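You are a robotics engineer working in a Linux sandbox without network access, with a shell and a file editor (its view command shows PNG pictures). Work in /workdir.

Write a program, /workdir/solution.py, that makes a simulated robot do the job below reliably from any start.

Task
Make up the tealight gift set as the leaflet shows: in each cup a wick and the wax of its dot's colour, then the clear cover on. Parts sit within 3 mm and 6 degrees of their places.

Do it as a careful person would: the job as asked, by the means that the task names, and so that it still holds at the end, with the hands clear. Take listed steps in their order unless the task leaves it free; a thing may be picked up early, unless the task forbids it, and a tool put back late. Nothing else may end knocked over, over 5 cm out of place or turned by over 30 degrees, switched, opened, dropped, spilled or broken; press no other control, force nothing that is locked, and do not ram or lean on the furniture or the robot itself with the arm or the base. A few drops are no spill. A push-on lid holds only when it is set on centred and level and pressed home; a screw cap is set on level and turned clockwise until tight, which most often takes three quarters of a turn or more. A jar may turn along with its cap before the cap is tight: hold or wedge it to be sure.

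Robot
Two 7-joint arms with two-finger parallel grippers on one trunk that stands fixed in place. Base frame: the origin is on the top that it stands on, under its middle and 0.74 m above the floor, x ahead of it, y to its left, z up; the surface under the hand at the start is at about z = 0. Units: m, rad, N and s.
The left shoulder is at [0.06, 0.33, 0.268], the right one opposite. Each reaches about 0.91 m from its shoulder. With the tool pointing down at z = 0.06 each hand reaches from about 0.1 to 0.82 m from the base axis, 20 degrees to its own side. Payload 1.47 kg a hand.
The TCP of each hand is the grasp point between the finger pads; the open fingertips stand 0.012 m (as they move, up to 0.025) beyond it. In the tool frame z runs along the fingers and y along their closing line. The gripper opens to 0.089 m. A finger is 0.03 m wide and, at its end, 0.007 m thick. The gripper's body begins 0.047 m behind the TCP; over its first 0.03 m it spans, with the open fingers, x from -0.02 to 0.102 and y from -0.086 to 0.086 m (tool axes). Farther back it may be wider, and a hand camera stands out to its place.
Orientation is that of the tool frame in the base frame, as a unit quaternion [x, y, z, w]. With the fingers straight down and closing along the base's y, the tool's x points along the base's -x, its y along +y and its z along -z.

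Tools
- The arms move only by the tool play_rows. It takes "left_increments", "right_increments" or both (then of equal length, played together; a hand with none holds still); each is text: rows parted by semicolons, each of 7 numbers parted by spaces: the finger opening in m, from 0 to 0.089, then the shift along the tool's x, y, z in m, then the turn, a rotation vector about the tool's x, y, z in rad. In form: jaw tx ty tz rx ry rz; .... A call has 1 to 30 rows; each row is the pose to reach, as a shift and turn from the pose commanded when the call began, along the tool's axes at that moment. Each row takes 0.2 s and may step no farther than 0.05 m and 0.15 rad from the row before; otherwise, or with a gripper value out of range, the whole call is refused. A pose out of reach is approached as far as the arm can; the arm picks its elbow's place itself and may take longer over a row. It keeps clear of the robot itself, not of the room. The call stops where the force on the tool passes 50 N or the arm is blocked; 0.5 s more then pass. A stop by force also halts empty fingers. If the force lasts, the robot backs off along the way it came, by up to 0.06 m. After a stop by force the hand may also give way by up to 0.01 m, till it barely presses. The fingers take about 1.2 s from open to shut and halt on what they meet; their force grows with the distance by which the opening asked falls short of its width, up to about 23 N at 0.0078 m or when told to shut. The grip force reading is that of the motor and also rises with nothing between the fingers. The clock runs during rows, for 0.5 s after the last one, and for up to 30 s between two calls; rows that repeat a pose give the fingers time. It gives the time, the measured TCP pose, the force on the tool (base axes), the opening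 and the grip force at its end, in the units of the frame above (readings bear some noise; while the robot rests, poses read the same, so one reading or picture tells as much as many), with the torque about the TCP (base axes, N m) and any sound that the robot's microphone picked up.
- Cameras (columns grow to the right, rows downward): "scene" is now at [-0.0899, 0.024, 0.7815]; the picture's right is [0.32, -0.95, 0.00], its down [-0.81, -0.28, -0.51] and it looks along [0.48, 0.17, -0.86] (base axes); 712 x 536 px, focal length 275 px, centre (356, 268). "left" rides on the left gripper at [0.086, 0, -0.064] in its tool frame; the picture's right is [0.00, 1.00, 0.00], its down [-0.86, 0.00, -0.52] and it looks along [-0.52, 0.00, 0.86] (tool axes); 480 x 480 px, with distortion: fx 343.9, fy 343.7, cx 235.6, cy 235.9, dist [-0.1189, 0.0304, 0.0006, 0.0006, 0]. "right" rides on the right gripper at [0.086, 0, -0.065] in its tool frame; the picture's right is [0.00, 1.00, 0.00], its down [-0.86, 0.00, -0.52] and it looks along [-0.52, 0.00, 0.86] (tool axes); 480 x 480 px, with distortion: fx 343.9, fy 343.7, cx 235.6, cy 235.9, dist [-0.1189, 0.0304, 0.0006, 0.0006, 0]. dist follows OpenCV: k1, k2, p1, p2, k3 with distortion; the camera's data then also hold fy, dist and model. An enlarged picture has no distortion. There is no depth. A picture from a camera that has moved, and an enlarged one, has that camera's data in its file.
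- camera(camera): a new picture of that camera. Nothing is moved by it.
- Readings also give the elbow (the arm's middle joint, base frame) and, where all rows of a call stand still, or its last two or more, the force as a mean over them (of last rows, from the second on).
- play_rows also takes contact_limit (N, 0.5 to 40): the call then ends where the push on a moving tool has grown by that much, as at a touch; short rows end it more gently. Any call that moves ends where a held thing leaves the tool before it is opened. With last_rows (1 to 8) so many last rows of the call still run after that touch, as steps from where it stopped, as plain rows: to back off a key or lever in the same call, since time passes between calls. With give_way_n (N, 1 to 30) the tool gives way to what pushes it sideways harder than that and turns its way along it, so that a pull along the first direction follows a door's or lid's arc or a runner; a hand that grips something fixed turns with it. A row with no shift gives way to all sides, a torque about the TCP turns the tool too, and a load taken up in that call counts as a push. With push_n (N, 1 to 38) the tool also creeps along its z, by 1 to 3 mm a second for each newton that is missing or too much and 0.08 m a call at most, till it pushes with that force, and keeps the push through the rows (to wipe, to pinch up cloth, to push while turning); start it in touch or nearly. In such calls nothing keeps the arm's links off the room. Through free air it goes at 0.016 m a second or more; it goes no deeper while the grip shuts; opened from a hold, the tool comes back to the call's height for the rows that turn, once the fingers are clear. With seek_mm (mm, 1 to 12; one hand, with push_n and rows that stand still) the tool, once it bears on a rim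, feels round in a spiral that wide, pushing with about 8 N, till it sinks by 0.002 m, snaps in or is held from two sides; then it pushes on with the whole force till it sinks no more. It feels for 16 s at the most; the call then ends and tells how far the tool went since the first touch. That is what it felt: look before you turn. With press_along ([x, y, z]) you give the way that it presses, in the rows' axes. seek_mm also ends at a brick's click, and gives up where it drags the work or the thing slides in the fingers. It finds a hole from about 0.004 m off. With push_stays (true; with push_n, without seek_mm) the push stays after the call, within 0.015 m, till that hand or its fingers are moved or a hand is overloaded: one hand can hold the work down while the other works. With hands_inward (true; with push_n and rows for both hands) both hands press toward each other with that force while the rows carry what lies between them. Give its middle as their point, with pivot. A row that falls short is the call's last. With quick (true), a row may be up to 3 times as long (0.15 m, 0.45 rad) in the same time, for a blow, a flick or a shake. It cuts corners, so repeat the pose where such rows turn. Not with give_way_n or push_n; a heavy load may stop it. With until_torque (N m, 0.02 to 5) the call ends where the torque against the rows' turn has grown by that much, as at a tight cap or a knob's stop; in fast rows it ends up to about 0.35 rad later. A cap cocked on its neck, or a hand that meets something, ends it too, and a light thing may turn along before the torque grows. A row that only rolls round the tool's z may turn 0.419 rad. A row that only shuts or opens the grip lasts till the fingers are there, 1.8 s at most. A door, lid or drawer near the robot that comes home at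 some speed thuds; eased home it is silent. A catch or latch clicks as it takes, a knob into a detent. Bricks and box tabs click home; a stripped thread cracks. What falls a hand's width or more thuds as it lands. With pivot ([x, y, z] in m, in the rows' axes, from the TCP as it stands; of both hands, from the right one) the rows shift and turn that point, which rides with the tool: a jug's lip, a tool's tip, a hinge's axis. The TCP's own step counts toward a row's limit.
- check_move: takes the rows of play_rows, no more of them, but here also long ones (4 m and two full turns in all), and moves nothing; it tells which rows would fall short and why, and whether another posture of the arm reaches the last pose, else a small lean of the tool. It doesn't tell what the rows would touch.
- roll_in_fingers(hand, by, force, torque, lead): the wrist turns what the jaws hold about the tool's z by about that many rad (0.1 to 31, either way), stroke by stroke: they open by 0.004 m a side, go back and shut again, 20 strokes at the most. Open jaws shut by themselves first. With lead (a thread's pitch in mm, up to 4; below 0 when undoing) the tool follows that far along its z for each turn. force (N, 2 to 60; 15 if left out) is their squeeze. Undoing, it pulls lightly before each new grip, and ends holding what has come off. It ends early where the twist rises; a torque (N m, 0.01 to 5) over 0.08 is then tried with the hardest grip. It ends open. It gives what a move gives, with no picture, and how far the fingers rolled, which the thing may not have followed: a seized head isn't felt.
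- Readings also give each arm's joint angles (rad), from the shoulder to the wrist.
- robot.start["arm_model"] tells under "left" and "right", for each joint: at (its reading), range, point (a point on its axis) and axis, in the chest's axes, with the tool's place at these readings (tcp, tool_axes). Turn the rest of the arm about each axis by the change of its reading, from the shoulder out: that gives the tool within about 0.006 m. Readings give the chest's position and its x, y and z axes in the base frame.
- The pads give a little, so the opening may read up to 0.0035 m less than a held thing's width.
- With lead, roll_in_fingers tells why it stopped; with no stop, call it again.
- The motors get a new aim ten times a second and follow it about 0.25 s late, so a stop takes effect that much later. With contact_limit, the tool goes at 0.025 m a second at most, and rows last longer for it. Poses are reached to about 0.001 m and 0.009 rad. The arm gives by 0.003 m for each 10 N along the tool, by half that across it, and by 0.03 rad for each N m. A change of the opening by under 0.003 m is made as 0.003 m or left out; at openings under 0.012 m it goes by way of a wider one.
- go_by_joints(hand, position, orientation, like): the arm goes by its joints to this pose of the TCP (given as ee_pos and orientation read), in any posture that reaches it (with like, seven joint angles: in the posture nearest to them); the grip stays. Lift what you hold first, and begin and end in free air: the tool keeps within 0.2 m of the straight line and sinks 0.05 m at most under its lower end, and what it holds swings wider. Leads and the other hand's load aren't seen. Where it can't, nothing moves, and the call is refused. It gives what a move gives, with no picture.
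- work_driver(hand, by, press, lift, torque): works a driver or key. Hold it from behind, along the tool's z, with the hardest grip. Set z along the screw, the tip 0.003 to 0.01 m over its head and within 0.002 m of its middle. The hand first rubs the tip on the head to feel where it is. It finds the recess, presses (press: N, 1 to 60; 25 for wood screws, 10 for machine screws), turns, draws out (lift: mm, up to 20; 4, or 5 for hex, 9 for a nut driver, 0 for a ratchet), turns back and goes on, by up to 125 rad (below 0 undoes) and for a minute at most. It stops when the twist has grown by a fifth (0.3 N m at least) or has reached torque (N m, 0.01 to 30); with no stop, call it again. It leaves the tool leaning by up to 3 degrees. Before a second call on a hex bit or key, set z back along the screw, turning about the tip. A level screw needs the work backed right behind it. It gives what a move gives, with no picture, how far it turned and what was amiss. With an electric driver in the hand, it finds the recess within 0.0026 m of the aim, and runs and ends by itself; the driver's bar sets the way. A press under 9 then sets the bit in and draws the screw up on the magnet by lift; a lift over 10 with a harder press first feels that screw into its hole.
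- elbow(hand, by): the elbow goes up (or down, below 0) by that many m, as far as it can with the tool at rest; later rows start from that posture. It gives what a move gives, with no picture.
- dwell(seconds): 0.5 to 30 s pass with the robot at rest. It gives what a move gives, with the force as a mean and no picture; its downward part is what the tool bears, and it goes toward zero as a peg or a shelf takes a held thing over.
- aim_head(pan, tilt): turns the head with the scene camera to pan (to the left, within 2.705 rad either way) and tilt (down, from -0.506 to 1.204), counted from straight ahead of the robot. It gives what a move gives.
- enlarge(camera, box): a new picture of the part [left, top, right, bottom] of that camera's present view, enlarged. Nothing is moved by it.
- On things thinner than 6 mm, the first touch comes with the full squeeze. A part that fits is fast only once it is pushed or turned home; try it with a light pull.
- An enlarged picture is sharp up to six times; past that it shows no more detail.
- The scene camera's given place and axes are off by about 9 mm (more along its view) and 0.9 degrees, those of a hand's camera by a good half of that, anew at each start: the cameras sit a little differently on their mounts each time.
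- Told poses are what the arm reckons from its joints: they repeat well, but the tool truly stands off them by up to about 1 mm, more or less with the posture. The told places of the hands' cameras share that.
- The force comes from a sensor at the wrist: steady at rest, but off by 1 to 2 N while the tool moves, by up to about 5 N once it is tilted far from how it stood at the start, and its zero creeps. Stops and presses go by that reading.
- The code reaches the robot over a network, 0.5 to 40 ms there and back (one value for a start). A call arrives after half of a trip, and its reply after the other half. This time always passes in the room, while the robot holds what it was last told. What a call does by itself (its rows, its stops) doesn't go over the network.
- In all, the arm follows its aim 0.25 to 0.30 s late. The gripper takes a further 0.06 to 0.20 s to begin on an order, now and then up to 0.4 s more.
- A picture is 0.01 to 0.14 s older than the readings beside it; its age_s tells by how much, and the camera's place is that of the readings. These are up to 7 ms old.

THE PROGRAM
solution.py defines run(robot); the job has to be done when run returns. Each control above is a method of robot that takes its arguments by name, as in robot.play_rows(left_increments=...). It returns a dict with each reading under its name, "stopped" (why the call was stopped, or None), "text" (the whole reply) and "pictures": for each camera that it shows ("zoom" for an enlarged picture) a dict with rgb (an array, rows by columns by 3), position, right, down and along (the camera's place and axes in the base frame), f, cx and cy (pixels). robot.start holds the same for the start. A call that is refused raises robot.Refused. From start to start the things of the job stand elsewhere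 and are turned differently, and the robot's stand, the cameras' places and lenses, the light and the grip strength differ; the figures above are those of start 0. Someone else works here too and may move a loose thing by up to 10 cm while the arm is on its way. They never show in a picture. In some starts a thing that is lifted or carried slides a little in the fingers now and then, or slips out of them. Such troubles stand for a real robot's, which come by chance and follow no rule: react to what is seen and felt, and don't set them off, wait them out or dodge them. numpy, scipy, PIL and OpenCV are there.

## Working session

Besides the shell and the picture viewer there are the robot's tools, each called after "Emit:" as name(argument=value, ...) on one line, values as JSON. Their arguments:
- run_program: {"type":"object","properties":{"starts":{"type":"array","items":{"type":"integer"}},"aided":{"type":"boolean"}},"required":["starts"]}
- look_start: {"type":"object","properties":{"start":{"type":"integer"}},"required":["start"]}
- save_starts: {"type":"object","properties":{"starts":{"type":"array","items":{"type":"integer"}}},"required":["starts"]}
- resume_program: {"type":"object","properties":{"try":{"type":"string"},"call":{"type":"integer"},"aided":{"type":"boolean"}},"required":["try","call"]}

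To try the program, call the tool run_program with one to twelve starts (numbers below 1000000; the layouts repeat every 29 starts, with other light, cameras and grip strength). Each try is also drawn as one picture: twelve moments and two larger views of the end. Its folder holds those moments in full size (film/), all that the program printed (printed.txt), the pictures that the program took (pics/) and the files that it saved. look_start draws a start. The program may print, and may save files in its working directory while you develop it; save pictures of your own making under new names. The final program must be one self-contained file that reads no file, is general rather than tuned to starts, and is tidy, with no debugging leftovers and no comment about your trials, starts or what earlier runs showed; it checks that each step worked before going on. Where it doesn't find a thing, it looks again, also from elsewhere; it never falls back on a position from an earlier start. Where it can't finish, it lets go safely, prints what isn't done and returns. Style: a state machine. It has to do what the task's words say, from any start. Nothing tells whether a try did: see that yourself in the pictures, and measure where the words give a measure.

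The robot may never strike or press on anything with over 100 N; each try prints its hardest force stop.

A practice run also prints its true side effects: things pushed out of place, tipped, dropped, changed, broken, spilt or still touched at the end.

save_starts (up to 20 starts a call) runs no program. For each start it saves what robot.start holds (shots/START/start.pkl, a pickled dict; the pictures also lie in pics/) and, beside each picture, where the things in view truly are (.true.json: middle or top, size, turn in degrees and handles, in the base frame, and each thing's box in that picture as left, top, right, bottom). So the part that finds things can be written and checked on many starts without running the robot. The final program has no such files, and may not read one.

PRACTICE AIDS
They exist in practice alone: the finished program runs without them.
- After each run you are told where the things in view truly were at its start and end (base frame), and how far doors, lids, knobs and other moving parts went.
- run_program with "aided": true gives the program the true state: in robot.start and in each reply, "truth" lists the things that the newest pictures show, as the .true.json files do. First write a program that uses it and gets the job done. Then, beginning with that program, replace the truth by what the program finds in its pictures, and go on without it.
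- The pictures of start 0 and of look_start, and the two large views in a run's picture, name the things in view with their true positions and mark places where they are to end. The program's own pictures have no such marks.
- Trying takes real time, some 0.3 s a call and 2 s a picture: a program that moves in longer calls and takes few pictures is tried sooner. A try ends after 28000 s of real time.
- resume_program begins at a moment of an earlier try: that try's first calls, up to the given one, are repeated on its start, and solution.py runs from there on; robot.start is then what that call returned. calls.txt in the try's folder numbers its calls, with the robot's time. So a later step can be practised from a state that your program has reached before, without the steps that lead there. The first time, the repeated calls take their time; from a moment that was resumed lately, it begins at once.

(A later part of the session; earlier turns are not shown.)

Emit:
run_program(starts=[322,323,324,325,326,327,328,329,330,331], aided=true)

```text
start 322: the program ran to its end; ended at 815 s after 454 calls; force stops 0; side effects: none; picture: runs/033_start322/film.png
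truly, at the start (base frame, m): tealight holder middle [0.29, 0.075, 0.012], turned -159.0 degrees; deep metal cup middle [0.397, 0.35, 0.019], turned 147.0 degrees; waxed wick middle [0.283, 0.431, 0.028], turned -25.0 degrees; pressed wax blank middle [0.328, -0.13, 0.021], turned 81.0 degrees; deep metal cup middle [0.235, 0.247, 0.019], turned -148.0 degrees; pressed wax blank middle [0.241, -0.202, 0.021], turned 55.0 degrees; deep metal cup middle [0.221, 0.376, 0.019], turned 56.0 degrees; waxed wick middle [0.233, 0.453, 0.028], turned -25.0 degrees; pressed wax blank middle [0.318, -0.221, 0.021], turned 90.0 degrees; deep metal cup middle [0.428, 0.23, 0.017], turned 161.0 degrees; pressed wax blank middle [0.226, -0.08, 0.021], turned 119.0 degrees; clear cover middle [0.399, -0.18, 0.032], turned -90.0 degrees; folded teal t-shirt middle [0.379, -0.479, 0.029], turned -89.0 degrees; folded teal t-shirt middle [0.396, -0.474, 0.009], turned -91.0 degrees; gift set leaflet middle [0.592, 0.108, 0.133], turned -97.0 degrees; wax board middle [0.323, -0.181, 0.005], turned -90.0 degrees
truly, at the end (base frame, m): tealight holder middle [0.29, 0.075, 0.012], turned -159.0 degrees; deep metal cup middle [0.221, 0.043, 0.026], turned 147.0 degrees; waxed wick middle [0.283, 0.431, 0.028], turned -25.0 degrees; pressed wax blank middle [0.328, -0.13, 0.021], turned 81.0 degrees; deep metal cup middle [0.268, 0.061, 0.026], turned -103.0 degrees; pressed wax blank middle [0.241, -0.202, 0.021], turned 55.0 degrees; deep metal cup middle [0.306, -0.033, 0.01], turned -17.0 degrees; waxed wick middle [0.233, 0.453, 0.028], turned -25.0 degrees; pressed wax blank middle [0.318, -0.221, 0.021], turned 90.0 degrees; deep metal cup middle [0.316, 0.08, 0.026],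 turned 102.0 degrees; pressed wax blank middle [0.226, -0.08, 0.021], turned 119.0 degrees; clear cover middle [0.399, -0.18, 0.032], turned -90.0 degrees; wax board middle [0.323, -0.181, 0.005], turned -90.0 degrees; gift set leaflet middle [0.592, 0.108, 0.133], turned -97.0 degrees; cup board middle [0.325, 0.345, 0.005], turned -90.0 degrees
the cup at the pink dot: no such part is in sight
CAP
calls 454 real 4426

start 323: the program ran to its end; ended at 1032 s after 596 calls; force stops 0; side effects: set wick1 is still touched; picture: runs/033_start323/film.png
truly, at the start (base frame, m): tealight holder middle [0.278, 0.197, 0.012], turned -90.0 degrees; deep metal cup middle [0.287, 0.348, 0.019], turned -102.0 degrees; pressed wax blank middle [0.242, -0.031, 0.021], turned -90.0 degrees; deep metal cup middle [0.333, 0.461, 0.019], turned -22.0 degrees; pressed wax blank middle [0.257, -0.103, 0.021], turned -154.0 degrees; deep metal cup middle [0.413, 0.303, 0.01], turned -146.0 degrees; pressed wax blank middle [0.32, -0.125, 0.021], turned 90.0 degrees; deep metal cup middle [0.403, 0.435, 0.019], turned 92.0 degrees; pressed wax blank middle [0.326, 0.046, 0.017], turned 170.0 degrees; clear cover middle [0.401, -0.085, 0.032], turned -90.0 degrees; gift set leaflet middle [0.596, 0.112, 0.133], turned -89.0 degrees; wax board middle [0.325, -0.085, 0.005], turned -90.0 degrees; cup board middle [0.325, 0.445, 0.005], turned -90.0 degrees; folded teal t-shirt middle [0.379, -0.379, 0.029], turned -89.0 degrees; folded teal t-shirt middle [0.396, -0.374, 0.009], turned -91.0 degrees
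truly, at the end (base frame, m): tealight holder middle [0.279, 0.197, 0.012], turned -90.0 degrees; deep metal cup middle [0.283, 0.223, 0.026], turned 144.0 degrees; pressed wax blank middle [0.242, -0.031, 0.021], turned -90.0 degrees; deep metal cup middle [0.284, 0.12, 0.026], turned -64.0 degrees; waxed wick middle [0.442, 0.557, 0.08], turned 116.0 degrees; pressed wax blank middle [0.257, -0.103, 0.021], turned -154.0 degrees; deep metal cup middle [0.284, 0.172, 0.026], turned 169.0 degrees; pressed wax blank middle [0.32, -0.125, 0.021], turned 90.0 degrees; deep metal cup middle [0.283, 0.274, 0.026], turned -58.0 degrees; waxed wick middle [0.369, 0.574, 0.016], turned 158.0 degrees; pressed wax blank middle [0.326, 0.046, 0.017], turned 170.0 degrees; clear cover middle [0.401, -0.085, 0.032], turned -90.0 degrees; cup board middle [0.325, 0.445, 0.005], turned -90.0 degrees; teal t-shirt middle [0.323, 0.734, 0.05], its own corners (two of the hem, then the upper outer ends) [[0.423, 0.691, 0.006], [0.39, 0.709, 0.005], [0.42, 0.774, 0.035], [0.42, 0.759, 0.008]], the middle of its top edge [0.265, 0.756, 0.082], 12% lying open; washing basket middle [0.32, 0.74, 0.043], turned -90.0 degrees
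the cup at the cream dot: the part has swung in the fingers
the cup at the teal dot: no such part is in sight
CAP
calls 596 real 4322

start 324: the program ran to its end; ended at 1277 s after 789 calls; force stops 0; side effects: none; picture: runs/033_start324/film.png
truly, at the start (base frame, m): tealight holder middle [0.323, 0.173, 0.012], turned 159.0 degrees; deep metal cup middle [0.272, 0.308, 0.01], turned -138.0 degrees; pressed wax blank middle [0.322, -0.066, 0.021], turned 90.0 degrees; deep metal cup middle [0.421, 0.302, 0.01], turned -53.0 degrees; pressed wax blank middle [0.288, 0.043, 0.018], turned -69.0 degrees; deep metal cup middle [0.244, 0.393, 0.019], turned 56.0 degrees; waxed wick middle [0.465, 0.396, 0.004], turned -63.0 degrees; pressed wax blank middle [0.259, -0.119, 0.021], turned -154.0 degrees; deep metal cup middle [0.355, 0.458, 0.019], turned -35.0 degrees; pressed wax blank middle [0.26, -0.054, 0.021], turned -115.0 degrees; clear cover middle [0.401, -0.085, 0.032], turned -90.0 degrees; gift set leaflet middle [0.59, 0.233, 0.133], turned -97.0 degrees; wax board middle [0.325, -0.085, 0.005], turned -90.0 degrees; folded teal t-shirt middle [0.379, -0.379, 0.029], turned -89.0 degrees; folded teal t-shirt middle [0.396, -0.374, 0.009], turned -91.0 degrees; cup board middle [0.325, 0.445, 0.005], turned -90.0 degrees
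truly, at the end (base frame, m): tealight holder middle [0.323, 0.173, 0.012], turned 159.0 degrees; deep metal cup middle [0.298, 0.177, 0.026], turned -138.0 degrees; waxed wick middle [0.298, 0.177, 0.038], turned -129.0 degrees; pressed wax blank middle [0.322, -0.066, 0.021], turned 90.0 degrees; deep metal cup middle [0.393, 0.14, 0.026], turned 152.0 degrees; waxed wick middle [0.251, 0.195, 0.038], turned 8.0 degrees; pressed wax blank middle [0.347, 0.159, 0.031], turned 173.0 degrees; deep metal cup middle [0.346, 0.159, 0.026], turned 146.0 degrees; waxed wick middle [0.393, 0.14, 0.038], turned -33.0 degrees; pressed wax blank middle [0.298, 0.178, 0.031], turned -140.0 degrees; deep metal cup middle [0.251, 0.196, 0.026], turned -96.0 degrees; waxed wick middle [0.347, 0.159, 0.038], turned 141.0 degrees; pressed wax blank middle [0.251, 0.196, 0.031], turned -130.0 degrees; clear cover middle [0.401, -0.085, 0.032], turned -90.0 degrees; cup board middle [0.325, 0.445, 0.005], turned -90.0 degrees; gift set leaflet middle [0.59, 0.233, 0.133], turned -97.0 degrees
CAP
calls 789 real 4353

start 325: the program ran to its end; ended at 1094 s after 644 calls; force stops 0; side effects: set wax2 is still touched; picture: runs/033_start325/film.png
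truly, at the start (base frame, m): tealight holder middle [0.31, 0.192, 0.012], turned -161.0 degrees; deep metal cup middle [0.217, 0.348, 0.019], turned 141.0 degrees; waxed wick middle [0.466, 0.539, 0.004], turned -92.0 degrees; pressed wax blank middle [0.238, -0.054, 0.021], turned 100.0 degrees; deep metal cup middle [0.434, 0.438, 0.019], turned -106.0 degrees; pressed wax blank middle [0.25, -0.125, 0.021], turned 90.0 degrees; deep metal cup middle [0.395, 0.347, 0.019], turned -94.0 degrees; pressed wax blank middle [0.323, 0.045, 0.018], turned -7.0 degrees; deep metal cup middle [0.333, 0.444, 0.019], turned -130.0 degrees; waxed wick middle [0.368, 0.51, 0.028], turned -73.0 degrees; pressed wax blank middle [0.223, 0.017, 0.021], turned -132.0 degrees; clear cover middle [0.401, -0.085, 0.032], turned -90.0 degrees; gift set leaflet middle [0.579, 0.136, 0.133], turned -93.0 degrees; wax board middle [0.325, -0.085, 0.005], turned -90.0 degrees; cup board middle [0.325, 0.445, 0.005], turned -90.0 degrees; folded teal t-shirt middle [0.379, -0.379, 0.029], turned -89.0 degrees
truly, at the end (base frame, m): tealight holder middle [0.31, 0.192, 0.012], turned -161.0 degrees; deep metal cup middle [0.384, 0.212, 0.026], turned -20.0 degrees; waxed wick middle [0.385, 0.211, 0.038], turned -43.0 degrees; pressed wax blank middle [0.238, -0.054, 0.021], turned 100.0 degrees; deep metal cup middle [0.288, 0.179, 0.026], turned 165.0 degrees; pressed wax blank middle [0.25, -0.125, 0.021], turned 90.0 degrees; deep metal cup middle [0.336, 0.196, 0.026], turned -123.0 degrees; waxed wick middle [0.337, 0.196, 0.038], turned 22.0 degrees; pressed wax blank middle [0.288, 0.178, 0.092], turned -37.0 degrees; deep metal cup middle [0.24, 0.163, 0.026], turned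 -178.0 degrees; waxed wick middle [0.288, 0.179, 0.038], turned -117.0 degrees; pressed wax blank middle [0.24, 0.163, 0.031], turned -27.0 degrees; clear cover middle [0.401, -0.085, 0.032], turned -90.0 degrees; gift set leaflet middle [0.579, 0.136, 0.133], turned -93.0 degrees; wax board middle [0.325, -0.085, 0.005], turned -90.0 degrees; cup board middle [0.325, 0.445, 0.005], turned -90.0 degrees
CAP
calls 644 real 4313

start 326: the program ran to its end; ended at 1067 s after 625 calls; force stops 0; side effects: none; picture: runs/033_start326/film.png
truly, at the start (base frame, m): tealight holder middle [0.247, 0.232, 0.012], turned 162.0 degrees; deep metal cup middle [0.343, 0.396, 0.019], turned -107.0 degrees; pressed wax blank middle [0.238, 0.075, 0.012], turned -14.0 degrees; deep metal cup middle [0.238, 0.452, 0.019], turned 170.0 degrees; pressed wax blank middle [0.313, 0.016, 0.021], turned 173.0 degrees; deep metal cup middle [0.365, 0.464, 0.019], turned 104.0 degrees; pressed wax blank middle [0.316, -0.08, 0.021], turned 178.0 degrees; deep metal cup middle [0.428, 0.343, 0.019], turned 111.0 degrees; waxed wick middle [0.445, 0.484, 0.019], turned -33.0 degrees; pressed wax blank middle [0.237, -0.081, 0.021], turned -102.0 degrees; clear cover middle [0.401, -0.085, 0.032], turned -90.0 degrees; wax board middle [0.325, -0.085, 0.005], turned -90.0 degrees; gift set leaflet middle [0.592, 0.113, 0.133], turned -85.0 degrees; cup board middle [0.325, 0.445, 0.005], turned -90.0 degrees; folded teal t-shirt middle [0.379, -0.379, 0.029], turned -89.0 degrees
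truly, at the end (base frame, m): tealight holder middle [0.247, 0.232, 0.012], turned 162.0 degrees; deep metal cup middle [0.173, 0.25, 0.026], turned 162.0 degrees; pressed wax blank middle [0.238, 0.075, 0.012], turned -14.0 degrees; deep metal cup middle [0.271, 0.219, 0.026], turned 104.0 degrees; waxed wick middle [0.357, 0.467, 0.013], turned 1.0 degrees; pressed wax blank middle [0.313, 0.016, 0.021], turned 173.0 degrees; deep metal cup middle [0.222, 0.235, 0.026], turned 72.0 degrees; pressed wax blank middle [0.316, -0.08, 0.021], turned 178.0 degrees; deep metal cup middle [0.319, 0.204, 0.026], turned 155.0 degrees; pressed wax blank middle [0.237, -0.081, 0.021], turned -102.0 degrees; clear cover middle [0.401, -0.085, 0.032], turned -90.0 degrees; wax board middle [0.325, -0.085, 0.005], turned -90.0 degrees; folded teal t-shirt middle [0.379, -0.379, 0.029], turned -89.0 degrees; folded teal t-shirt middle [0.396, -0.374, 0.009], turned -91.0 degrees; gift set leaflet middle [0.592, 0.113, 0.133], turned -85.0 degrees
the wick at the purple dot: the move was cut short
the wick at the pink dot: the move was cut short
CAP
calls 625 real 4361

start 327: the program ran to its end; ended at 910 s after 505 calls; force stops 0; side effects: none; picture: runs/033_start327/film.png
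truly, at the start (base frame, m): tealight holder middle [0.343, 0.151, 0.012], turned 42.0 degrees; deep metal cup middle [0.292, 0.377, 0.019], turned -84.0 degrees; pressed wax blank middle [0.285, 0.011, 0.021], turned 1.0 degrees; deep metal cup middle [0.377, 0.302, 0.01], turned -93.0 degrees; pressed wax blank middle [0.25, -0.125, 0.021], turned 90.0 degrees; deep metal cup middle [0.279, 0.444, 0.019], turned 92.0 degrees; pressed wax blank middle [0.32, -0.125, 0.021], turned 90.0 degrees; deep metal cup middle [0.369, 0.453, 0.019], turned 85.0 degrees; waxed wick middle [0.441, 0.34, 0.019], turned 107.0 degrees; pressed wax blank middle [0.315, -0.06, 0.021], turned -143.0 degrees; clear cover middle [0.401, -0.085, 0.032], turned -90.0 degrees; gift set leaflet middle [0.584, 0.196, 0.133], turned -89.0 degrees; wax board middle [0.325, -0.085, 0.005], turned -90.0 degrees; folded teal t-shirt middle [0.379, -0.379, 0.029], turned -89.0 degrees; folded teal t-shirt middle [0.396, -0.374, 0.009], turned -91.0 degrees; cup board middle [0.329, 0.454, 0.005], turned -95.0 degrees
truly, at the end (base frame, m): tealight holder middle [0.343, 0.151, 0.012], turned 42.0 degrees; deep metal cup middle [0.283, 0.104, 0.026], turned -160.0 degrees; pressed wax blank middle [0.285, 0.011, 0.021], turned 1.0 degrees; deep metal cup middle [0.399, 0.21, 0.036], turned -23.0 degrees; pressed wax blank middle [0.25, -0.125, 0.021], turned 90.0 degrees; deep metal cup middle [0.36, 0.172, 0.026], turned 77.0 degrees; pressed wax blank middle [0.32, -0.125, 0.021], turned 90.0 degrees; deep metal cup middle [0.321, 0.138, 0.026], turned 86.0 degrees; waxed wick middle [0.441, 0.34, 0.019], turned 107.0 degrees; pressed wax blank middle [0.315, -0.06, 0.021], turned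 -143.0 degrees; clear cover middle [0.401, -0.085, 0.032], turned -90.0 degrees; cup board middle [0.329, 0.454, 0.005], turned -95.0 degrees; gift set leaflet middle [0.584, 0.196, 0.133], turned -89.0 degrees; teal t-shirt middle [0.323, 0.734, 0.05], its own corners (two of the hem, then the upper outer ends) [[0.422, 0.691, 0.006], [0.39, 0.71, 0.005], [0.42, 0.774, 0.035], [0.42, 0.759, 0.008]], the middle of its top edge [0.264, 0.756, 0.082], 12% lying open; washing basket middle [0.32, 0.74, 0.043], turned -90.0 degrees
the cup at the teal dot: no such part is in sight
CAP
calls 505 real 4366

start 328: the program ran to its end; ended at 1230 s after 707 calls; force stops 0; side effects: none; picture: runs/033_start328/film.png
truly, at the start (base frame, m): tealight holder middle [0.297, 0.11, 0.012], turned -93.0 degrees; deep metal cup middle [0.385, 0.208, 0.01], turned -96.0 degrees; pressed wax blank middle [0.322, -0.035, 0.017], turned -50.0 degrees; deep metal cup middle [0.263, 0.262, 0.019], turned 68.0 degrees; pressed wax blank middle [0.26, -0.203, 0.021], turned 87.0 degrees; deep metal cup middle [0.434, 0.364, 0.019], turned -179.0 degrees; waxed wick middle [0.391, 0.427, 0.028], turned -29.0 degrees; pressed wax blank middle [0.431, -0.042, 0.018], turned -87.0 degrees; deep metal cup middle [0.391, 0.299, 0.019], turned 155.0 degrees; waxed wick middle [0.427, 0.433, 0.028], turned 91.0 degrees; pressed wax blank middle [0.244, -0.076, 0.021], turned 105.0 degrees; clear cover middle [0.406, -0.21, 0.032], turned 2.0 degrees; gift set leaflet middle [0.594, 0.114, 0.133], turned -97.0 degrees; wax board middle [0.337, -0.167, 0.005], turned -93.0 degrees; cup board middle [0.325, 0.345, 0.005], turned -90.0 degrees; folded teal t-shirt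 middle [0.379, -0.479, 0.029], turned -89.0 degrees
truly, at the end (base frame, m): tealight holder middle [0.297, 0.11, 0.012], turned -93.0 degrees; deep metal cup middle [0.3, 0.084, 0.026], turned -119.0 degrees; waxed wick middle [0.303, 0.135, 0.038], turned -109.0 degrees; pressed wax blank middle [0.306, 0.186, 0.031], turned 149.0 degrees; deep metal cup middle [0.298, 0.034, 0.028], turned 109.0 degrees; waxed wick middle [0.306, 0.186, 0.038], turned 126.0 degrees; pressed wax blank middle [0.26, -0.203, 0.021], turned 87.0 degrees; deep metal cup middle [0.303, 0.136, 0.026], turned 63.0 degrees; waxed wick middle [0.296, 0.034, 0.04], turned -104.0 degrees; pressed wax blank middle [0.431, -0.042, 0.018], turned -87.0 degrees; deep metal cup middle [0.306, 0.186, 0.026], turned 123.0 degrees; waxed wick middle [0.301, 0.084, 0.038], turned 30.0 degrees; pressed wax blank middle [0.305, 0.025, 0.051], turned -121.0 degrees; clear cover middle [0.406, -0.21, 0.032], turned 2.0 degrees; gift set leaflet middle [0.594, 0.114, 0.133], turned -97.0 degrees; wax board middle [0.337, -0.167, 0.005], turned -93.0 degrees
CAP
calls 707 real 4530

start 329: the program ran to its end; ended at 896 s after 522 calls; force stops 0; side effects: none; picture: runs/033_start329/film.png
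truly, at the start (base frame, m): tealight holder middle [0.193, 0.194, 0.012], turned 167.0 degrees; deep metal cup middle [0.167, 0.378, 0.016], turned -125.0 degrees; waxed wick middle [0.359, 0.571, 0.028], turned 179.0 degrees; pressed wax blank middle [0.269, 0.014, 0.021], turned 90.0 degrees; deep metal cup middle [0.252, 0.461, 0.019], turned -137.0 degrees; pressed wax blank middle [0.271, -0.048, 0.021], turned -30.0 degrees; pressed wax blank middle [0.265, 0.086, 0.021], turned -12.0 degrees; deep metal cup middle [0.344, 0.481, 0.019], turned -166.0 degrees; pressed wax blank middle [0.19, 0.041, 0.021], turned -168.0 degrees; clear cover middle [0.35, -0.026, 0.032], turned -90.0 degrees; folded teal t-shirt middle [0.329, -0.329, 0.029], turned -89.0 degrees; gift set leaflet middle [0.529, 0.275, 0.133], turned -92.0 degrees; folded teal t-shirt middle [0.346, -0.324, 0.009], turned -91.0 degrees; cup board middle [0.275, 0.495, 0.005], turned -90.0 degrees
truly, at the end (base frame, m): tealight holder middle [0.193, 0.194, 0.012], turned 167.0 degrees; deep metal cup middle [0.217, 0.184, 0.026], turned -127.0 degrees; pressed wax blank middle [0.269, 0.014, 0.021], turned 90.0 degrees; deep metal cup middle [0.117, 0.207, 0.026], turned 165.0 degrees; pressed wax blank middle [0.271, -0.048, 0.021], turned -30.0 degrees; deep metal cup middle [0.167, 0.195, 0.026], turned 148.0 degrees; pressed wax blank middle [0.265, 0.086, 0.021], turned -12.0 degrees; deep metal cup middle [0.137, 0.263, 0.017], turned 95.0 degrees; pressed wax blank middle [0.19, 0.041, 0.021], turned -168.0 degrees; clear cover middle [0.35, -0.026, 0.032], turned -90.0 degrees; wax board middle [0.274, -0.026, 0.005], turned -90.0 degrees; cup board middle [0.275, 0.495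, 0.005], turned -90.0 degrees; gift set leaflet middle [0.529, 0.275, 0.133], turned -92.0 degrees
the cup at the teal dot: the move was cut short
the cup at the pink dot: no such part is in sight
the cup at the pink dot: no such part is in sight
CAP
calls 522 real 4316

start 330: the program ran to its end; ended at 874 s after 506 calls; force stops 0; side effects: set cup2 is still touched; picture: runs/033_start330/film.png
truly, at the start (base frame, m): tealight holder middle [0.244, 0.238, 0.012], turned -84.0 degrees; waxed wick middle [0.422, 0.462, 0.004], turned -95.0 degrees; pressed wax blank middle [0.262, 0.093, 0.019], turned 89.0 degrees; deep metal cup middle [0.254, 0.56, 0.019], turned -134.0 degrees; waxed wick middle [0.39, 0.554, 0.028], turned -67.0 degrees; pressed wax blank middle [0.2, -0.075, 0.021], turned 90.0 degrees; deep metal cup middle [0.37, 0.374, 0.015], turned -151.0 degrees; waxed wick middle [0.32, 0.595, 0.028], turned 46.0 degrees; pressed wax blank middle [0.27, -0.075, 0.021], turned 90.0 degrees; deep metal cup middle [0.347, 0.536, 0.019], turned -42.0 degrees; waxed wick middle [0.394, 0.588, 0.028], turned -36.0 degrees; pressed wax blank middle [0.175, -0.01, 0.021], turned 84.0 degrees; clear cover middle [0.34, 0.047, 0.032], turned 89.0 degrees; teal t-shirt middle [0.273, 0.784, 0.05], its own corners (two of the hem, then the upper outer ends) [[0.373, 0.741, 0.006], [0.34, 0.759, 0.005], [0.37, 0.824, 0.035], [0.37, 0.809, 0.008]], the middle of its top edge [0.215, 0.806, 0.082], 12% lying open; washing basket middle [0.27, 0.79, 0.043], turned -90.0 degrees; cup board middle [0.285, 0.501, 0.005], turned -95.0 degrees
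truly, at the end (base frame, m): tealight holder middle [0.244, 0.238, 0.012], turned -84.0 degrees; deep metal cup middle [0.256, 0.19, 0.033], turned 43.0 degrees; waxed wick middle [0.422, 0.462, 0.004], turned -95.0 degrees; pressed wax blank middle [0.262, 0.093, 0.019], turned 89.0 degrees; deep metal cup middle [0.246, 0.264, 0.026], turned 167.0 degrees; pressed wax blank middle [0.2, -0.075, 0.021], turned 90.0 degrees; deep metal cup middle [0.247, 0.146, 0.109], turned 14.0 degrees; pressed wax blank middle [0.27, -0.075, 0.021], turned 90.0 degrees; deep metal cup middle [0.241, 0.315, 0.026], turned -80.0 degrees; pressed wax blank middle [0.175, -0.01, 0.021], turned 84.0 degrees; clear cover middle [0.34, 0.047, 0.032], turned 89.0 degrees; wax board middle [0.275, -0.035, 0.005], turned -90.0 degrees; gift set leaflet middle [0.537, 0.282, 0.133], turned -96.0 degrees; cup board middle [0.285, 0.501, 0.005], turned -95.0 degrees
the cup at the cream dot: the part has swung in the fingers
the cup at the purple dot: the fingers missed the part
the cup at the purple dot: the move was cut short
CAP
calls 506 real 4391

start 331: the program ran to its end; ended at 1081 s after 636 calls; force stops 0; side effects: none; picture: runs/033_start331/film.png
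truly, at the start (base frame, m): tealight holder middle [0.344, 0.185, 0.012], turned 131.0 degrees; deep metal cup middle [0.241, 0.371, 0.019], turned 73.0 degrees; pressed wax blank middle [0.335, -0.047, 0.021], turned 96.0 degrees; deep metal cup middle [0.309, 0.466, 0.019], turned -19.0 degrees; pressed wax blank middle [0.25, -0.125, 0.021], turned 90.0 degrees; deep metal cup middle [0.336, 0.38, 0.019], turned -33.0 degrees; pressed wax blank middle [0.307, 0.043, 0.018], turned -75.0 degrees; deep metal cup middle [0.428, 0.442, 0.019], turned 46.0 degrees; pressed wax blank middle [0.217, 0.001, 0.021], turned 19.0 degrees; clear cover middle [0.401, -0.085, 0.032], turned -90.0 degrees; gift set leaflet middle [0.61, 0.177, 0.133], turned -89.0 degrees; wax board middle [0.325, -0.085, 0.005], turned -90.0 degrees; cup board middle [0.325, 0.445, 0.005], turned -90.0 degrees; folded teal t-shirt middle [0.379, -0.379, 0.029], turned -89.0 degrees; folded teal t-shirt middle [0.396, -0.374, 0.009], turned -91.0 degrees
truly, at the end (base frame, m): tealight holder middle [0.344, 0.185, 0.012], turned 131.0 degrees; deep metal cup middle [0.358, 0.162, 0.026], turned 12.0 degrees; waxed wick middle [0.39, 0.123, 0.038], turned 22.0 degrees; pressed wax blank middle [0.335, -0.047, 0.021], turned 96.0 degrees; deep metal cup middle [0.29, 0.239, 0.026], turned -48.0 degrees; waxed wick middle [0.323, 0.199, 0.038], turned 130.0 degrees; pressed wax blank middle [0.25, -0.125, 0.021], turned 90.0 degrees; deep metal cup middle [0.323, 0.2, 0.026], turned -108.0 degrees; waxed wick middle [0.292, 0.239, 0.038], turned -133.0 degrees; pressed wax blank middle [0.307, 0.043, 0.018], turned -75.0 degrees; deep metal cup middle [0.391, 0.124, 0.026], turned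 -29.0 degrees; waxed wick middle [0.357, 0.162, 0.038], turned -109.0 degrees; pressed wax blank middle [0.291, 0.239, 0.031], turned -58.0 degrees; clear cover middle [0.401, -0.085, 0.032], turned -90.0 degrees; wax board middle [0.325, -0.085, 0.005], turned -90.0 degrees; gift set leaflet middle [0.61, 0.177, 0.133], turned -89.0 degrees
the wick at the teal dot: the part doesn't sit right
CAP
calls 636 real 4311
```

```bash
cd /workdir; uptime; ps aux --sort=-%cpu | head -5 | cut -c1-150; for s in 322 324 331; do grep "^\[" runs/033_start$s/log.txt | grep -v "carry\|insert\|verify\|recover" | sed -n 1,16p | cut -c1-90; echo; done; grep "^\[" runs/028_start297/log.txt | tail -1
```

```text
 09:18:10 up 18:03,  0 users,  load average: 1.00, 5.19, 9.04
USER       PID %CPU %MEM    VSZ   RSS TTY      STAT START   TIME COMMAND
agent    12425 33.3  0.1   7112  4232 ?        R    09:18   0:00 ps aux --sort=-%cpu
root     11186  1.2  0.0      0     0 ?        I    07:06   1:36 [kdamond.0]
root         1  0.4  0.3  64356 12956 ?        S<Ll Dec25   4:45 /process_api --firecracker-init --addr 0.0.0.0:2024 --max-ws-buffer-size 32768 --bloc
[make_room] None call 0 clock 0 real 0 cpu 1
[survey] None call 5 clock 8 real 6 cpu 1
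[calibrate] None call 37 clock 51 real 37 cpu 3
[take_stock] None call 56 clock 85 real 83 cpu 12
[locate] ('cup', 3) call 74 clock 143 real 486 cpu 84
[grasp] ('cup', 3) call 80 clock 153 real 498 cpu 86
[locate] ('cup', 2) call 112 clock 195 real 555 cpu 93
[grasp] ('cup', 2) call 118 clock 205 real 568 cpu 95
[survey] ('cup', 2) call 141 clock 239 real 613 cpu 101
[inspect] ('cup', 2) call 171 clock 272 real 650 cpu 103
[take_stock] ('cup', 2) call 203 clock 314 real 732 cpu 114
[search_holder] ('cup', 2) call 203 clock 314 real 1330 cpu 180
[locate] ('cup', 2) call 215 clock 360 real 2322 cpu 278
[grasp] ('cup', 2) call 221 clock 398 real 2363 cpu 281
[locate] ('cup', 1) call 253 clock 443 real 2480 cpu 291
[grasp] ('cup', 1) call 259 clock 453 real 2502 cpu 293

[make_room] None call 0 clock 0 real 0 cpu 1
[survey] None call 5 clock 7 real 4 cpu 1
[calibrate] None call 39 clock 53 real 38 cpu 3
[take_stock] None call 59 clock 91 real 91 cpu 13
[locate] ('cup', 3) call 70 clock 137 real 494 cpu 88
[grasp] ('cup', 3) call 76 clock 148 real 508 cpu 89
[locate] ('cup', 2) call 108 clock 192 real 568 cpu 97
[grasp] ('cup', 2) call 114 clock 202 real 582 cpu 99
[survey] ('cup', 2) call 137 clock 233 real 620 cpu 105
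[inspect] ('cup', 2) call 167 clock 264 real 657 cpu 108
[take_stock] ('cup', 2) call 199 clock 306 real 751 cpu 119
[locate] ('cup', 2) call 199 clock 306 real 1366 cpu 185
[grasp] ('cup', 2) call 205 clock 344 real 1412 cpu 187
[locate] ('cup', 1) call 237 clock 389 real 1553 cpu 197
[grasp] ('cup', 1) call 243 clock 399 real 1591 cpu 199
[locate] ('cup', 0) call 275 clock 444 real 1733 cpu 209

[make_room] None call 0 clock 0 real 0 cpu 1
[survey] None call 5 clock 7 real 4 cpu 1
[calibrate] None call 38 clock 52 real 35 cpu 3
[take_stock] None call 56 clock 86 real 85 cpu 13
[locate] ('cup', 3) call 56 clock 86 real 461 cpu 89
[grasp] ('cup', 3) call 64 clock 128 real 490 cpu 90
[survey] ('cup', 3) call 87 clock 158 real 528 cpu 95
[inspect] ('cup', 3) call 117 clock 190 real 564 cpu 101
[take_stock] ('cup', 3) call 149 clock 235 real 629 cpu 113
[search_holder] ('cup', 3) call 149 clock 235 real 1118 cpu 183
[grasp] ('cup', 3) call 169 clock 319 real 1909 cpu 262
[locate] ('cup', 2) call 201 clock 366 real 2077 cpu 274
[grasp] ('cup', 2) call 207 clock 376 real 2115 cpu 276
[locate] ('cup', 1) call 239 clock 422 real 2265 cpu 285
[grasp] ('cup', 1) call 245 clock 431 real 2292 cpu 288
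[survey] ('cup', 1) call 268 clock 465 real 2381 cpu 296

[finish] None call 668 clock 1014 real 1846 cpu 242
```

```bash
cd /workdir; for s in 322 323 324 325 326 327 328 329 330 331; do echo "== $s"; grep -A1 "DROP" runs/033_start$s/log.txt | grep -v "^--" | cut -c1-230; done; grep -c Traceback runs/033*/log.txt
```

```text
== 322
   DROP ('cup', 2) cup [ 0.011 -0.029  0.021] seat [0.268 0.062 0.025]
   LANDED []
   DROP ('cup', 1) cup [-0.009 -0.01   0.019] seat [0.316 0.08  0.026]
   LANDED [('l cup', [0.316, 0.08, 0.026], 0)]
== 323
   DROP ('cup', 0) cup [-0.017  0.022  0.015] seat [0.282 0.274 0.026]
   LANDED [('l cup', [0.262, 0.316, 0.02], 43)]
   DROP ('cup', 3) cup [ 0.012  0.008 -0.03 ] seat [0.283 0.121 0.025]
   LANDED [('l cup', [0.284, 0.12, 0.026], 0)]
== 324
   DROP ('cup', 2) cup [-0.019  0.026  0.017] seat [0.298 0.177 0.025]
   LANDED []
   DROP ('cup', 0) cup [-0.016 -0.025 -0.013] seat [0.393 0.14  0.025]
   LANDED []
   DROP ('wax', 1) cream [-0.002 -0.002  0.021] seat [0.345 0.159 0.031]
   LANDED [('blank', [0.347, 0.159, 0.031], 0), ('l cup', [0.346, 0.159, 0.026], 0), (' wick', [0.347, 0.159, 0.038], 0)]
== 325
   DROP ('cup', 3) cup [-0.003 -0.02  -0.   ] seat [0.24  0.163 0.025]
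   LANDED [('l cup', [0.236, 0.143, 0.034], 0)]
   DROP ('cup', 0) cup [-0.    -0.005 -0.025] seat [0.384 0.212 0.026]
   LANDED [('l cup', [0.384, 0.213, 0.026], 0)]
== 326
   DROP ('cup', 2) cup [-0.02   0.004 -0.023] seat [0.222 0.235 0.025]
   LANDED [('l cup', [0.222, 0.235, 0.026], 0)]
   DROP ('cup', 1) cup [-0.019  0.009  0.012] seat [0.27  0.22  0.026]
   LANDED [('l cup', [0.271, 0.219, 0.026], 0)]
== 327
   DROP ('cup', 0) cup [0.022 0.01  0.005] seat [0.283 0.104 0.025]
   LANDED [('l cup', [0.305, 0.114, 0.034], 0)]
   DROP ('cup', 3) cup [-0.007 -0.019  0.029] seat [0.397 0.206 0.026]
   LANDED [('l cup', [0.399, 0.21, 0.036], 90)]
== 328
   DROP ('cup', 0) cup [-0.009 -0.002  0.024] seat [0.306 0.186 0.026]
   LANDED [('l cup', [0.307, 0.187, 0.026], 0)]
   DROP ('cup', 2) cup [0.011 0.001 0.016] seat [0.3   0.085 0.025]
   LANDED [('l cup', [0.3, 0.084, 0.026], 0)]
   DROP ('wax', 3) teal [ 0.005 -0.004 -0.001] seat [0.298 0.034 0.031]
   LANDED [('l cup', [0.298, 0.034, 0.028], 7), (' wick', [0.296, 0.034, 0.04], 4), ('blank', [0.305, 0.025, 0.051], 76)]
== 329
   DROP ('cup', 3) cup [0.008 0.016 0.015] seat [0.118 0.207 0.026]
   LANDED [('l cup', [0.128, 0.228, 0.034], 0)]
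== 330
   DROP ('cup', 0) cup [ 0.013 -0.002 -0.02 ] seat [0.241 0.315 0.026]
   LANDED [('l cup', [0.241, 0.315, 0.026], 0)]
   DROP ('cup', 2) cup [-0.     0.023  0.027] seat [0.251 0.214 0.026]
   LANDED [('l cup', [0.256, 0.19, 0.034], 180)]
== 331
   DROP ('cup', 3) cup [ 0.    -0.025 -0.007] seat [0.29  0.239 0.026]
   LANDED [('l cup', [0.291, 0.215, 0.034], 0)]
   DROP ('cup', 1) cup [-0.002  0.004 -0.016] seat [0.357 0.162 0.025]
   LANDED [('l cup', [0.358, 0.162, 0.026], 0)]
runs/033_start322/log.txt:0
runs/033_start323/log.txt:0
runs/033_start324/log.txt:0
runs/033_start325/log.txt:0
runs/033_start326/log.txt:0
runs/033_start327/log.txt:0
runs/033_start328/log.txt:0
runs/033_start329/log.txt:0
runs/033_start330/log.txt:0
runs/033_start331/log.txt:0
```

```bash
cd /workdir; for s in 322 323 327 329 330; do echo "== $s"; grep -v "^\[carry\|^\[insert\|^\[verify\|holder \[\|examined\|  shift\|inserted\|  held\|^\[inspect\|^\[recover\|travel to" runs/033_start$s/log.txt | awk '/DROP/{p=1} p' | sed 's/ clock.*//; s/up\[[^]]*\] //g' | cut -c1-260 | grep -v "^\[grasp\|  pick\|^\[survey" | tail -22; done
```

```text
== 322
   DROP ('cup', 2) cup [ 0.011 -0.029  0.021] seat [0.268 0.062 0.025]
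   LANDED []
[take_stock] ('cup', 2) call 203
[search_holder] ('cup', 2) call 203
      loose 11 missing ['cup'] ['<cup [427.6 229.6  16.8] t24 s0.98 err[-0.4 -0.4 -0.2] t26>']
[locate] ('cup', 2) call 215
   located <cup [234.9 247.4  18.5] t0 s1.01 err[-0.1  0.4 -0.5] t0> 
[locate] ('cup', 1) call 253
   located <cup [427.5 229.9  17.3] t26 s1.04 err[-0.5 -0.1  0.3] t26> 
   DROP ('cup', 1) cup [-0.009 -0.01   0.019] seat [0.316 0.08  0.026]
   LANDED [('l cup', [0.316, 0.08, 0.026], 0)]
[take_stock] ('cup', 1) call 343
   close look <cup [49.9  0.6 22.3] t112 s0.50> <cup [ 46.3 -17.   15.6] t130 s0.37> 
[search_holder] ('cup', 1) call 349
   close look <cup [380.4  81.6  20.2] t90 s0.63> <cup [387.3  90.6  22.3] t61 s0.52> 
      loose 9 missing ['cup'] []
  !! SETBACK no such part is in sight w 0.0887
[take_stock] ('cup', 0) call 430
   close look <cup [117.1 328.2  29.2] t90 s0.50> <cup [113.7 319.7  14.3] t123 s0.43> 
   close look <cup [481.  -70.2  21.1] t96 s0.45> <cup [476.7 -70.9  22.1] t107 s0.45> 
[search_holder] ('cup', 0) call 442
      loose 9 missing ['cup'] []
== 323
[locate] ('cup', 0) call 216
   located <cup [401.8 434.9  18.5] t0 s1.06 err[-1.2 -0.1 -0.5] t0> 
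[locate] ('cup', 1) call 256
   located <cup [287.1 351.3  18.5] t0 s0.96 err[-0.9  0.3 -0.5] t0> 
  !! SETBACK the part has swung in the fingers w 0.0403
[locate] ('cup', 2) call 307
   located <cup [412.3 303.2   9.5] t0 s1.04 err[-0.7  0.2 -0.5] t0> 
  !! SETBACK no such part is in sight w 0.0883
[take_stock] ('cup', 3) call 407
      loose 10 missing [] ['<wick [368.7 572.2  15.7] t61 s0.76 err[-0.3 -1.8 -0.3] t56>', '<teal [325.   46.1  18. ] t23 s0.96 err[-1.   0.1  1. ] t22>', '<cup [257.1 318.5  20.7] t42 s0.65 err[-0.9  1.5  0.7] t42>']
[locate] ('cup', 3) call 407
   located <cup [258.  317.5  20.6] t42 s0.64 err[0.  0.5 0.6] t42> 
   DROP ('cup', 3) cup [ 0.012  0.008 -0.03 ] seat [0.283 0.121 0.025]
   LANDED [('l cup', [0.284, 0.12, 0.026], 0)]
[take_stock] ('cup', 3) call 495
      loose 9 missing [] ['<wick [368.7 572.2  15.7] t61 s0.76 err[-0.3 -1.8 -0.3] t56>', '<teal [325.2  46.2  18.2] t23 s0.98 err[-0.8  0.2  1.2] t22>']
[locate] ('wick', 0) call 495
   located <wick [249.1 519.7  28. ] t0 s0.88 err[-0.9 -0.3  0. ] t0> 
[locate] ('wick', 1) call 536
   located <wick [427.1 520.3  28. ] t0 s0.82 err[-0.9 -0.7  0. ] t0> 
[locate] ('wick', 2) call 577
   located <wick [442.1 556.3  19. ] t0 s0.76 err[-0.9 -0.7  0. ] t0> 
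== 327
   close look <cup [305.  113.9  33.9] t3 s0.60 err[-0.  -0.1 -0.1] t0> <cup [304.8 113.4  34.7] t0 s0.88 err[-0.2 -0.6  0.7] t0> 
      loose 13 missing [] ['<wick [412.  575.7  18.5] t46 s0.77 err[-0.  -0.3  0.5] t46>', '<wick [320.8 575.8  25.6] t36 s0.75 err[-0.2 -1.2  2.6] t41>']
[locate] ('cup', 1) call 225
   located <cup [369.4 453.7  18.5] t0 s1.06 err[ 0.4  0.7 -0.5] t0> 
[locate] ('cup', 2) call 263
   located <cup [279.8 443.6  18.5] t0 s1.06 err[ 0.8 -0.4 -0.5] t0> 
[locate] ('cup', 3) call 301
   located <cup [377.  301.9   9.5] t0 s1.03 err[ 0.  -0.1 -0.5] t0> 
   DROP ('cup', 3) cup [-0.007 -0.019  0.029] seat [0.397 0.206 0.026]
   LANDED [('l cup', [0.399, 0.21, 0.036], 90)]
[take_stock] ('cup', 3) call 392
   close look <cup [504.9   2.7   9.5] t0 s0.48> <cup [501.3   4.9  20.7] t43 s0.32> 
   close look <cup [ 89.5 369.4  22.1] t73 s0.38> <cup [ 94.9 372.6  16.5] t130 s0.42> 
   close look <cup [491.5 389.4  21.5] t100 s0.48> <cup [488.4 387.7  22.3] t113 s0.48> 
[search_holder] ('cup', 3) call 412
      loose 9 missing ['cup'] ['<wick [412.  575.7  18.5] t46 s0.77 err[-0.  -0.3  0.5] t46>', '<wick [320.8 575.8  25.6] t36 s0.75 err[-0.2 -1.2  2.6] t41>']
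  !! SETBACK no such part is in sight w 0.0888
[take_stock] ('cup', 3) call 487
   close look <cup [111.4 319.4  21.6] t101 s0.41> <cup [113.9 325.4  16.6] t126 s0.44> 
   close look <cup [101.5 275.   18.1] t29 s0.31> <cup [102.6 291.9  12. ] t123 s0.41> 
   close look <cup [492.2 381.5  21.2] t97 s0.47> <cup [499.3 385.6  21.4] t48 s0.30> 
[search_holder] ('cup', 3) call 505
== 329
   close look <cup [454.7 468.   21.9] t54 s0.42> <cup [452.3 467.9  21.5] t49 s0.40> 
[search_holder] ('cup', 3) call 159
   close look <cup [127.7 228.3  33.4] t2 s0.63 err[-0.3  0.3 -0.6] t0> <cup [127.8 228.2  33.9] t0 s0.00 err[-0.2  0.2 -0.1] t0> 
   close look <cup [74.3 50.8 16.8] t22 s0.51> <cup [73.4 31.5 27.8] t32 s0.29> 
      loose 12 missing ['cup'] ['<wick [254.4 622.5  17.9] t50 s0.79 err[-0.6 -2.5  0.9] t50>', '<cup [167.1 378.2  16.8] t24 s0.95 err[0.1 0.2 0.8] t24>']
[locate] ('cup', 3) call 186
   located <cup [252.2 461.4  18.5] t0 s1.06 err[ 0.2  0.4 -0.5] t0> 
  !! SETBACK the move was cut short w 0.0405
[take_stock] ('cup', 3) call 271
      loose 11 missing ['cup'] ['<wick [254.4 622.5  17.9] t50 s0.79 err[-0.6 -2.5  0.9] t50>', '<cup [166.9 378.6  16.8] t24 s0.84 err[-0.1  0.6  0.8] t24>']
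[locate] ('cup', 2) call 292
   located <cup [190.2 516.5  18.5] t0 s1.05 err[ 0.2  0.5 -0.5] t0> 
[locate] ('cup', 1) call 333
   located <cup [167.5 378.3  17.2] t25 s0.97 err[0.5 0.3 1.2] t24> 
  !! SETBACK no such part is in sight w 0.0888
[take_stock] ('cup', 0) call 433
[search_holder] ('cup', 0) call 433
   close look <cup [268.3 171.5  14.9] t7 s0.54> <cup [275.3 162.3  26.7] t45 s0.40> 
      loose 9 missing ['cup'] ['<wick [254.4 622.5  17.9] t50 s0.79 err[-0.6 -2.5  0.9] t50>']
  !! SETBACK no such part is in sight w 0.0888
   twisted [ 1.267 -0.497 -2.011  1.813 -0.117  1.422 -2.264] 
[take_stock] ('cup', 0) call 522
== 330
      loose 12 missing [] ['<wick [421.3 461.3   4.9] t98 s0.74 err[-0.7 -0.7  0.9] t99>', '<pink [261.8  92.2  19.3] t30 s0.98 err[-0.2 -0.8  0.3] t29>', '<cup [370.4 373.1  15.7] t19 s0.95 err[ 0.4 -0.9  0.7] t20>']
[locate] ('cup', 1) call 177
   located <cup [254.3 559.4  18.5] t0 s1.06 err[ 0.3 -0.6 -0.5] t0> 
  !! SETBACK the part has swung in the fingers w 0.04
[locate] ('cup', 2) call 228
   located <cup [195.  418.9  18.5] t0 s1.02 err[-0.  -0.1 -0.5] t0> 
  !! SETBACK the fingers missed the part w 0.0349
[take_stock] ('cup', 2) call 310
      loose 11 missing [] ['<wick [421.3 461.3   4.9] t98 s0.74 err[-0.7 -0.7  0.9] t99>', '<pink [261.7  92.7  18.9] t27 s0.95 err[-0.3 -0.3 -0.1] t29>', '<cup [370.  373.2  15.1] t17 s0.92 err[ 0.  -0.8  0.1] t20>']
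[locate] ('cup', 2) call 310
   located <cup [235.6 457.7  18.5] t0 s1.06 err[-0.4 -0.3 -0.5] t0> 
   DROP ('cup', 2) cup [-0.     0.023  0.027] seat [0.251 0.214 0.026]
   LANDED [('l cup', [0.256, 0.19, 0.034], 180)]
[take_stock] ('cup', 2) call 399
[search_holder] ('cup', 2) call 399
   close look <cup [265.3 292.6  24.8] t98 s0.60> <cup [273.9 294.1  21.5] t49 s0.40> 
      loose 10 missing ['cup'] ['<wick [421.3 461.3   4.9] t98 s0.74 err[-0.7 -0.7  0.9] t99>', '<pink [261.8  92.7  19.3] t29 s0.98 err[-0.2 -0.3  0.3] t29>', '<cup [370.1 373.1  15.1] t17 s0.95 err[ 0.1 -0.9  0.1] t20>']
[locate] ('cup', 2) call 417
   located <cup [370.5 373.5  15.5] t19 s1.00 err[ 0.5 -0.5  0.5] t20> 
  !! SETBACK the move was cut short w 0.0405
[take_stock] ('cup', 2) call 506
      loose 9 missing ['cup'] ['<wick [421.3 461.3   4.9] t98 s0.74 err[-0.7 -0.7  0.9] t99>', '<pink [262.1  92.7  18.5] t25 s0.95 err[ 0.1 -0.3 -0.5] t29>']
```

```bash
cd /workdir; for s in 323 330; do echo "== $s"; grep -B9 -A12 "has swung" runs/033_start$s/log.txt | sed 's/ clock.*//' | cut -c1-330; done; grep -B7 "fingers missed" runs/033_start330/log.txt | cut -c1-250; grep -B12 "doesn't sit right" runs/033_start331/log.txt | cut -c1-300
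```

```text
== 323
[grasp] ('cup', 1) call 262
   pick [0.29   0.3521 0.0448] [-0.1443 -0.0387 -0.9888] 0.153 <cup [ 1.   0.  26.4] up[-0.15  0.   -0.99] t171 s0.96> 
   shift [-0.0002  0.0001  0.    ] 0.668 
[carry] ('cup', 1) call 273
   holder [ 0.2826  0.1974 -1.5651 -0.0001] 0.937 [([0.278, 0.197, 0.012], -90.0)]
   held <cup [ 1.3  0.  25.8] up[-0.15  0.   -0.99] t171 s0.96> <cup [ 1.4  0.1 25.2] up[-0.14 -0.01 -0.99] t172 s0.97> world <cup [282.  223.2  90.4] up[-0.01  0.    1.  ] t0 s0.96 err[-1.   0.2 -0.6] t0><cup [282. 223.  91.] up[ 0.01 -0.01  1.  ] t0 s0.97 err[-1. -0. -0.] t0>
[insert] ('cup', 1) call 277
   inserted [0.0002 0.0002 0.0039] [0. 0. 0.] 
   held <cup [ 1.4  0.1 25.2] up[-0.14 -0.01 -0.99] t172 s0.97> <cup [ 1.  -0.  24.2] up[ 0.03  0.01 -1.  ] t178 s0.97> world <cup [282.7 223.   29.5] up[-0.   -0.01  1.  ] t0 s0.97 err[-1.3 -0.  -0.5] t10><cup [282.8 223.2  30.5] up[-0.02 -0.17  0.98] t10 s0.97 err[-1.2  0.2  0.5] t10>
  !! SETBACK the part has swung in the fingers w 0.0403
[recover] ('cup', 1) call 284
[carry] ('cup', 1) call 286
   holder [ 0.2828  0.1977 -1.5635 -0.0005] 0.957 [([0.278, 0.197, 0.012], -90.0)]
   held <cup [ 1.  -0.  24.2] up[ 0.03  0.01 -1.  ] t178 s0.97> <cup [ 1.  -0.  24.2] up[ 0.02  0.01 -1.  ] t179 s0.98> world <cup [283.  222.7  88.9] up[-0. -0.  1.] t0 s0.97 err[-1.   0.7 -0.1] t1><cup [283.  222.7  88.8] up[-0.  0.  1.] t0 s0.98 err[-1.   0.7 -0.2] t1>
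[insert] ('cup', 1) call 290
   inserted [ 0.0002 -0.0006  0.0009] [0. 0. 0.] 
[verify] ('cup', 1) call 297
   examined ('cup', 1) 0.861 <cup [282.5 222.9  25.6] up[0.02 0.01 1.  ] t1 s0.85 err[-0.5  0.9 -0.4] t0> [0.0352 0.0036 0.674 ] 
[locate] ('cup', 2) call 307
   located <cup [412.3 303.2   9.5] up[0. 0. 1.] t0 s1.04 err[-0.7  0.2 -0.5] t0> 
[grasp] ('cup', 2) call 313
   pick [0.4123 0.3032 0.036 ] [ 0.  0. -1.] 0.249 <cup [ 0.   0.  26.5] up[ 0.  0. -1.] t180 s1.04> 
== 330
[grasp] ('cup', 1) call 183
   pick [0.26   0.5578 0.0441] [-0.2855  0.0765 -0.9553] 0.195 <cup [ 1.9 -0.  26.2] up[-0.3   0.   -0.96] t163 s1.06> 
   shift [0.     0.0003 0.    ] 0.735 
[carry] ('cup', 1) call 194
   holder [ 0.2489  0.2385 -1.4685  0.0005] 0.907 [([0.244, 0.238, 0.012], -84.0)]
   held <cup [ 2.4  0.  25.9] up[-0.3   0.   -0.95] t163 s1.06> <cup [ 2.   0.  25.4] up[-0.29 -0.   -0.96] t163 s0.97> world <cup [245.5 264.4  89.2] up[-0.  0.  1.] t0 s1.06 err[ 0.5 -0.6  0.2] t0><cup [245.4 264.6  89.7] up[ 0. -0.  1.] t0 s0.97 err[ 0.4 -0.4  0.7] t0>
[insert] ('cup', 1) call 198
   inserted [0.0003 0.0005 0.0045] [0. 0. 0.] 
   held <cup [ 2.   0.  25.4] up[-0.29 -0.   -0.96] t163 s0.97> <cup [ 2.6  0.  24.6] up[-0.38  0.01 -0.92] t157 s0.91> world <cup [246.7 264.2  30.6] up[-0.    0.01  1.  ] t0 s0.97 err[-0.3  0.2 -0.4] t6><cup [247.1 263.5  31.1] up[-0.06  0.09  0.99] t6 s0.91 err[ 0.1 -0.5  0.1] t6>
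  !! SETBACK the part has swung in the fingers w 0.04
[recover] ('cup', 1) call 205
[carry] ('cup', 1) call 207
   holder [ 0.2487  0.2385 -1.4684  0.0003] 0.897 [([0.244, 0.238, 0.012], -84.0)]
   held <cup [ 2.6  0.  24.6] up[-0.38  0.01 -0.92] t157 s0.91> <cup [ 2.3 -0.  25. ] up[-0.39  0.01 -0.92] t157 s0.92> world <cup [246.5 263.5  89.3] up[-0. -0.  1.] t0 s0.91 err[ 0.5 -0.5  0.3] t0><cup [246.4 264.   89.2] up[-0.01 -0.    1.  ] t0 s0.92 err[0.4 0.  0.2] t0>
[insert] ('cup', 1) call 211
   inserted [-0.0006  0.0004  0.0025] [0. 0. 0.] 
[verify] ('cup', 1) call 218
   examined ('cup', 1) 0.823 <cup [245.8 264.2  26.2] up[ 0.01 -0.01  1.  ] t1 s0.83 err[-0.2  0.2  0.2] t0> [-0.5141 -0.1908  0.4326] 
[locate] ('cup', 2) call 228
   located <cup [195.  418.9  18.5] up[0. 0. 1.] t0 s1.02 err[-0.  -0.1 -0.5] t0> 
[grasp] ('cup', 2) call 234
   pick [0.2001 0.4219 0.0441] [-0.2559 -0.1478 -0.9553] 0.444 <cup [ 1.9  0.  26.2] up[-0.3   0.   -0.96] t163 s1.02> 
[verify] ('cup', 1) call 218 clock 373 real 1641 cpu 214
   examined ('cup', 1) 0.823 <cup [245.8 264.2  26.2] up[ 0.01 -0.01  1.  ] t1 s0.83 err[-0.2  0.2  0.2] t0> [-0.5141 -0.1908  0.4326] 
[locate] ('cup', 2) call 228 clock 383 real 1674 cpu 216
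   located <cup [195.  418.9  18.5] up[0. 0. 1.] t0 s1.02 err[-0.  -0.1 -0.5] t0> 
[grasp] ('cup', 2) call 234 clock 391 real 1704 cpu 219
   pick [0.2001 0.4219 0.0441] [-0.2559 -0.1478 -0.9553] 0.444 <cup [ 1.9  0.  26.2] up[-0.3   0.   -0.96] t163 s1.02> 
   shift [ 0.0004 -0.0001  0.    ] 0.621 
  !! SETBACK the fingers missed the part w 0.0349
   located <wick [290.2 525.6  28. ] up[0. 0. 1.] t0 s0.83 err[ 0.2 -0.4  0. ] t0> 
[grasp] ('wick', 3) call 376 clock 644 real 3162 cpu 387
   pick [0.2902 0.5256 0.0592] [ 0.  0. -1.] 0.027 <wick [ 0.   0.  31.2] up[ 0.  0. -1.] t180 s0.83> 
   shift [-0.0003  0.0003  0.    ] 0.795 
[carry] ('wick', 3) call 387 clock 673 real 3278 cpu 401
   holder [ 0.3404  0.1813  2.2957 -0.    ] 0.884 [([0.344, 0.185, 0.012], 131.0)]
   held <wick [ 0.5  0.  31.5] up[-0.  0. -1.] t180 s0.83> <wick [-0.9  0.1 32.4] up[-0.  0. -1.] t180 s0.95> world <wick [291.2 239.5  99.2] up[-0.    0.01  1.  ] t0 s0.83 err[ 0.2 -0.5 -0.8] t0><wick [291.1 240.8  98.3] up[-0.01  0.01  1.  ] t0 s0.95 err[ 0.1  0.8 -1.7] t0>
[insert] ('wick', 3) call 391 clock 677 real 3292 cpu 402
   inserted [-0.0003 -0.0006  0.    ] [0. 0. 0.] 
[verify] ('wick', 3) call 398 clock 687 real 3303 cpu 402
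   examined ('wick', 3) 0.766 <wick [288.5 238.3  39.5] up[-0.03  0.11  0.99] t7 s0.68 err[-0.5  0.3  1.5] t7> [-1.6362 -0.3947  1.605 ] 
   examined ('cup', 3) 0.766 <cup [289.7 238.7  26.4] up[0.02 0.   1.  ] t1 s0.72 err[ 0.7 -0.3  0.4] t0> [-0.449   0.0087  1.0654] 
  !! SETBACK the part doesn't sit right w 0.0884
```

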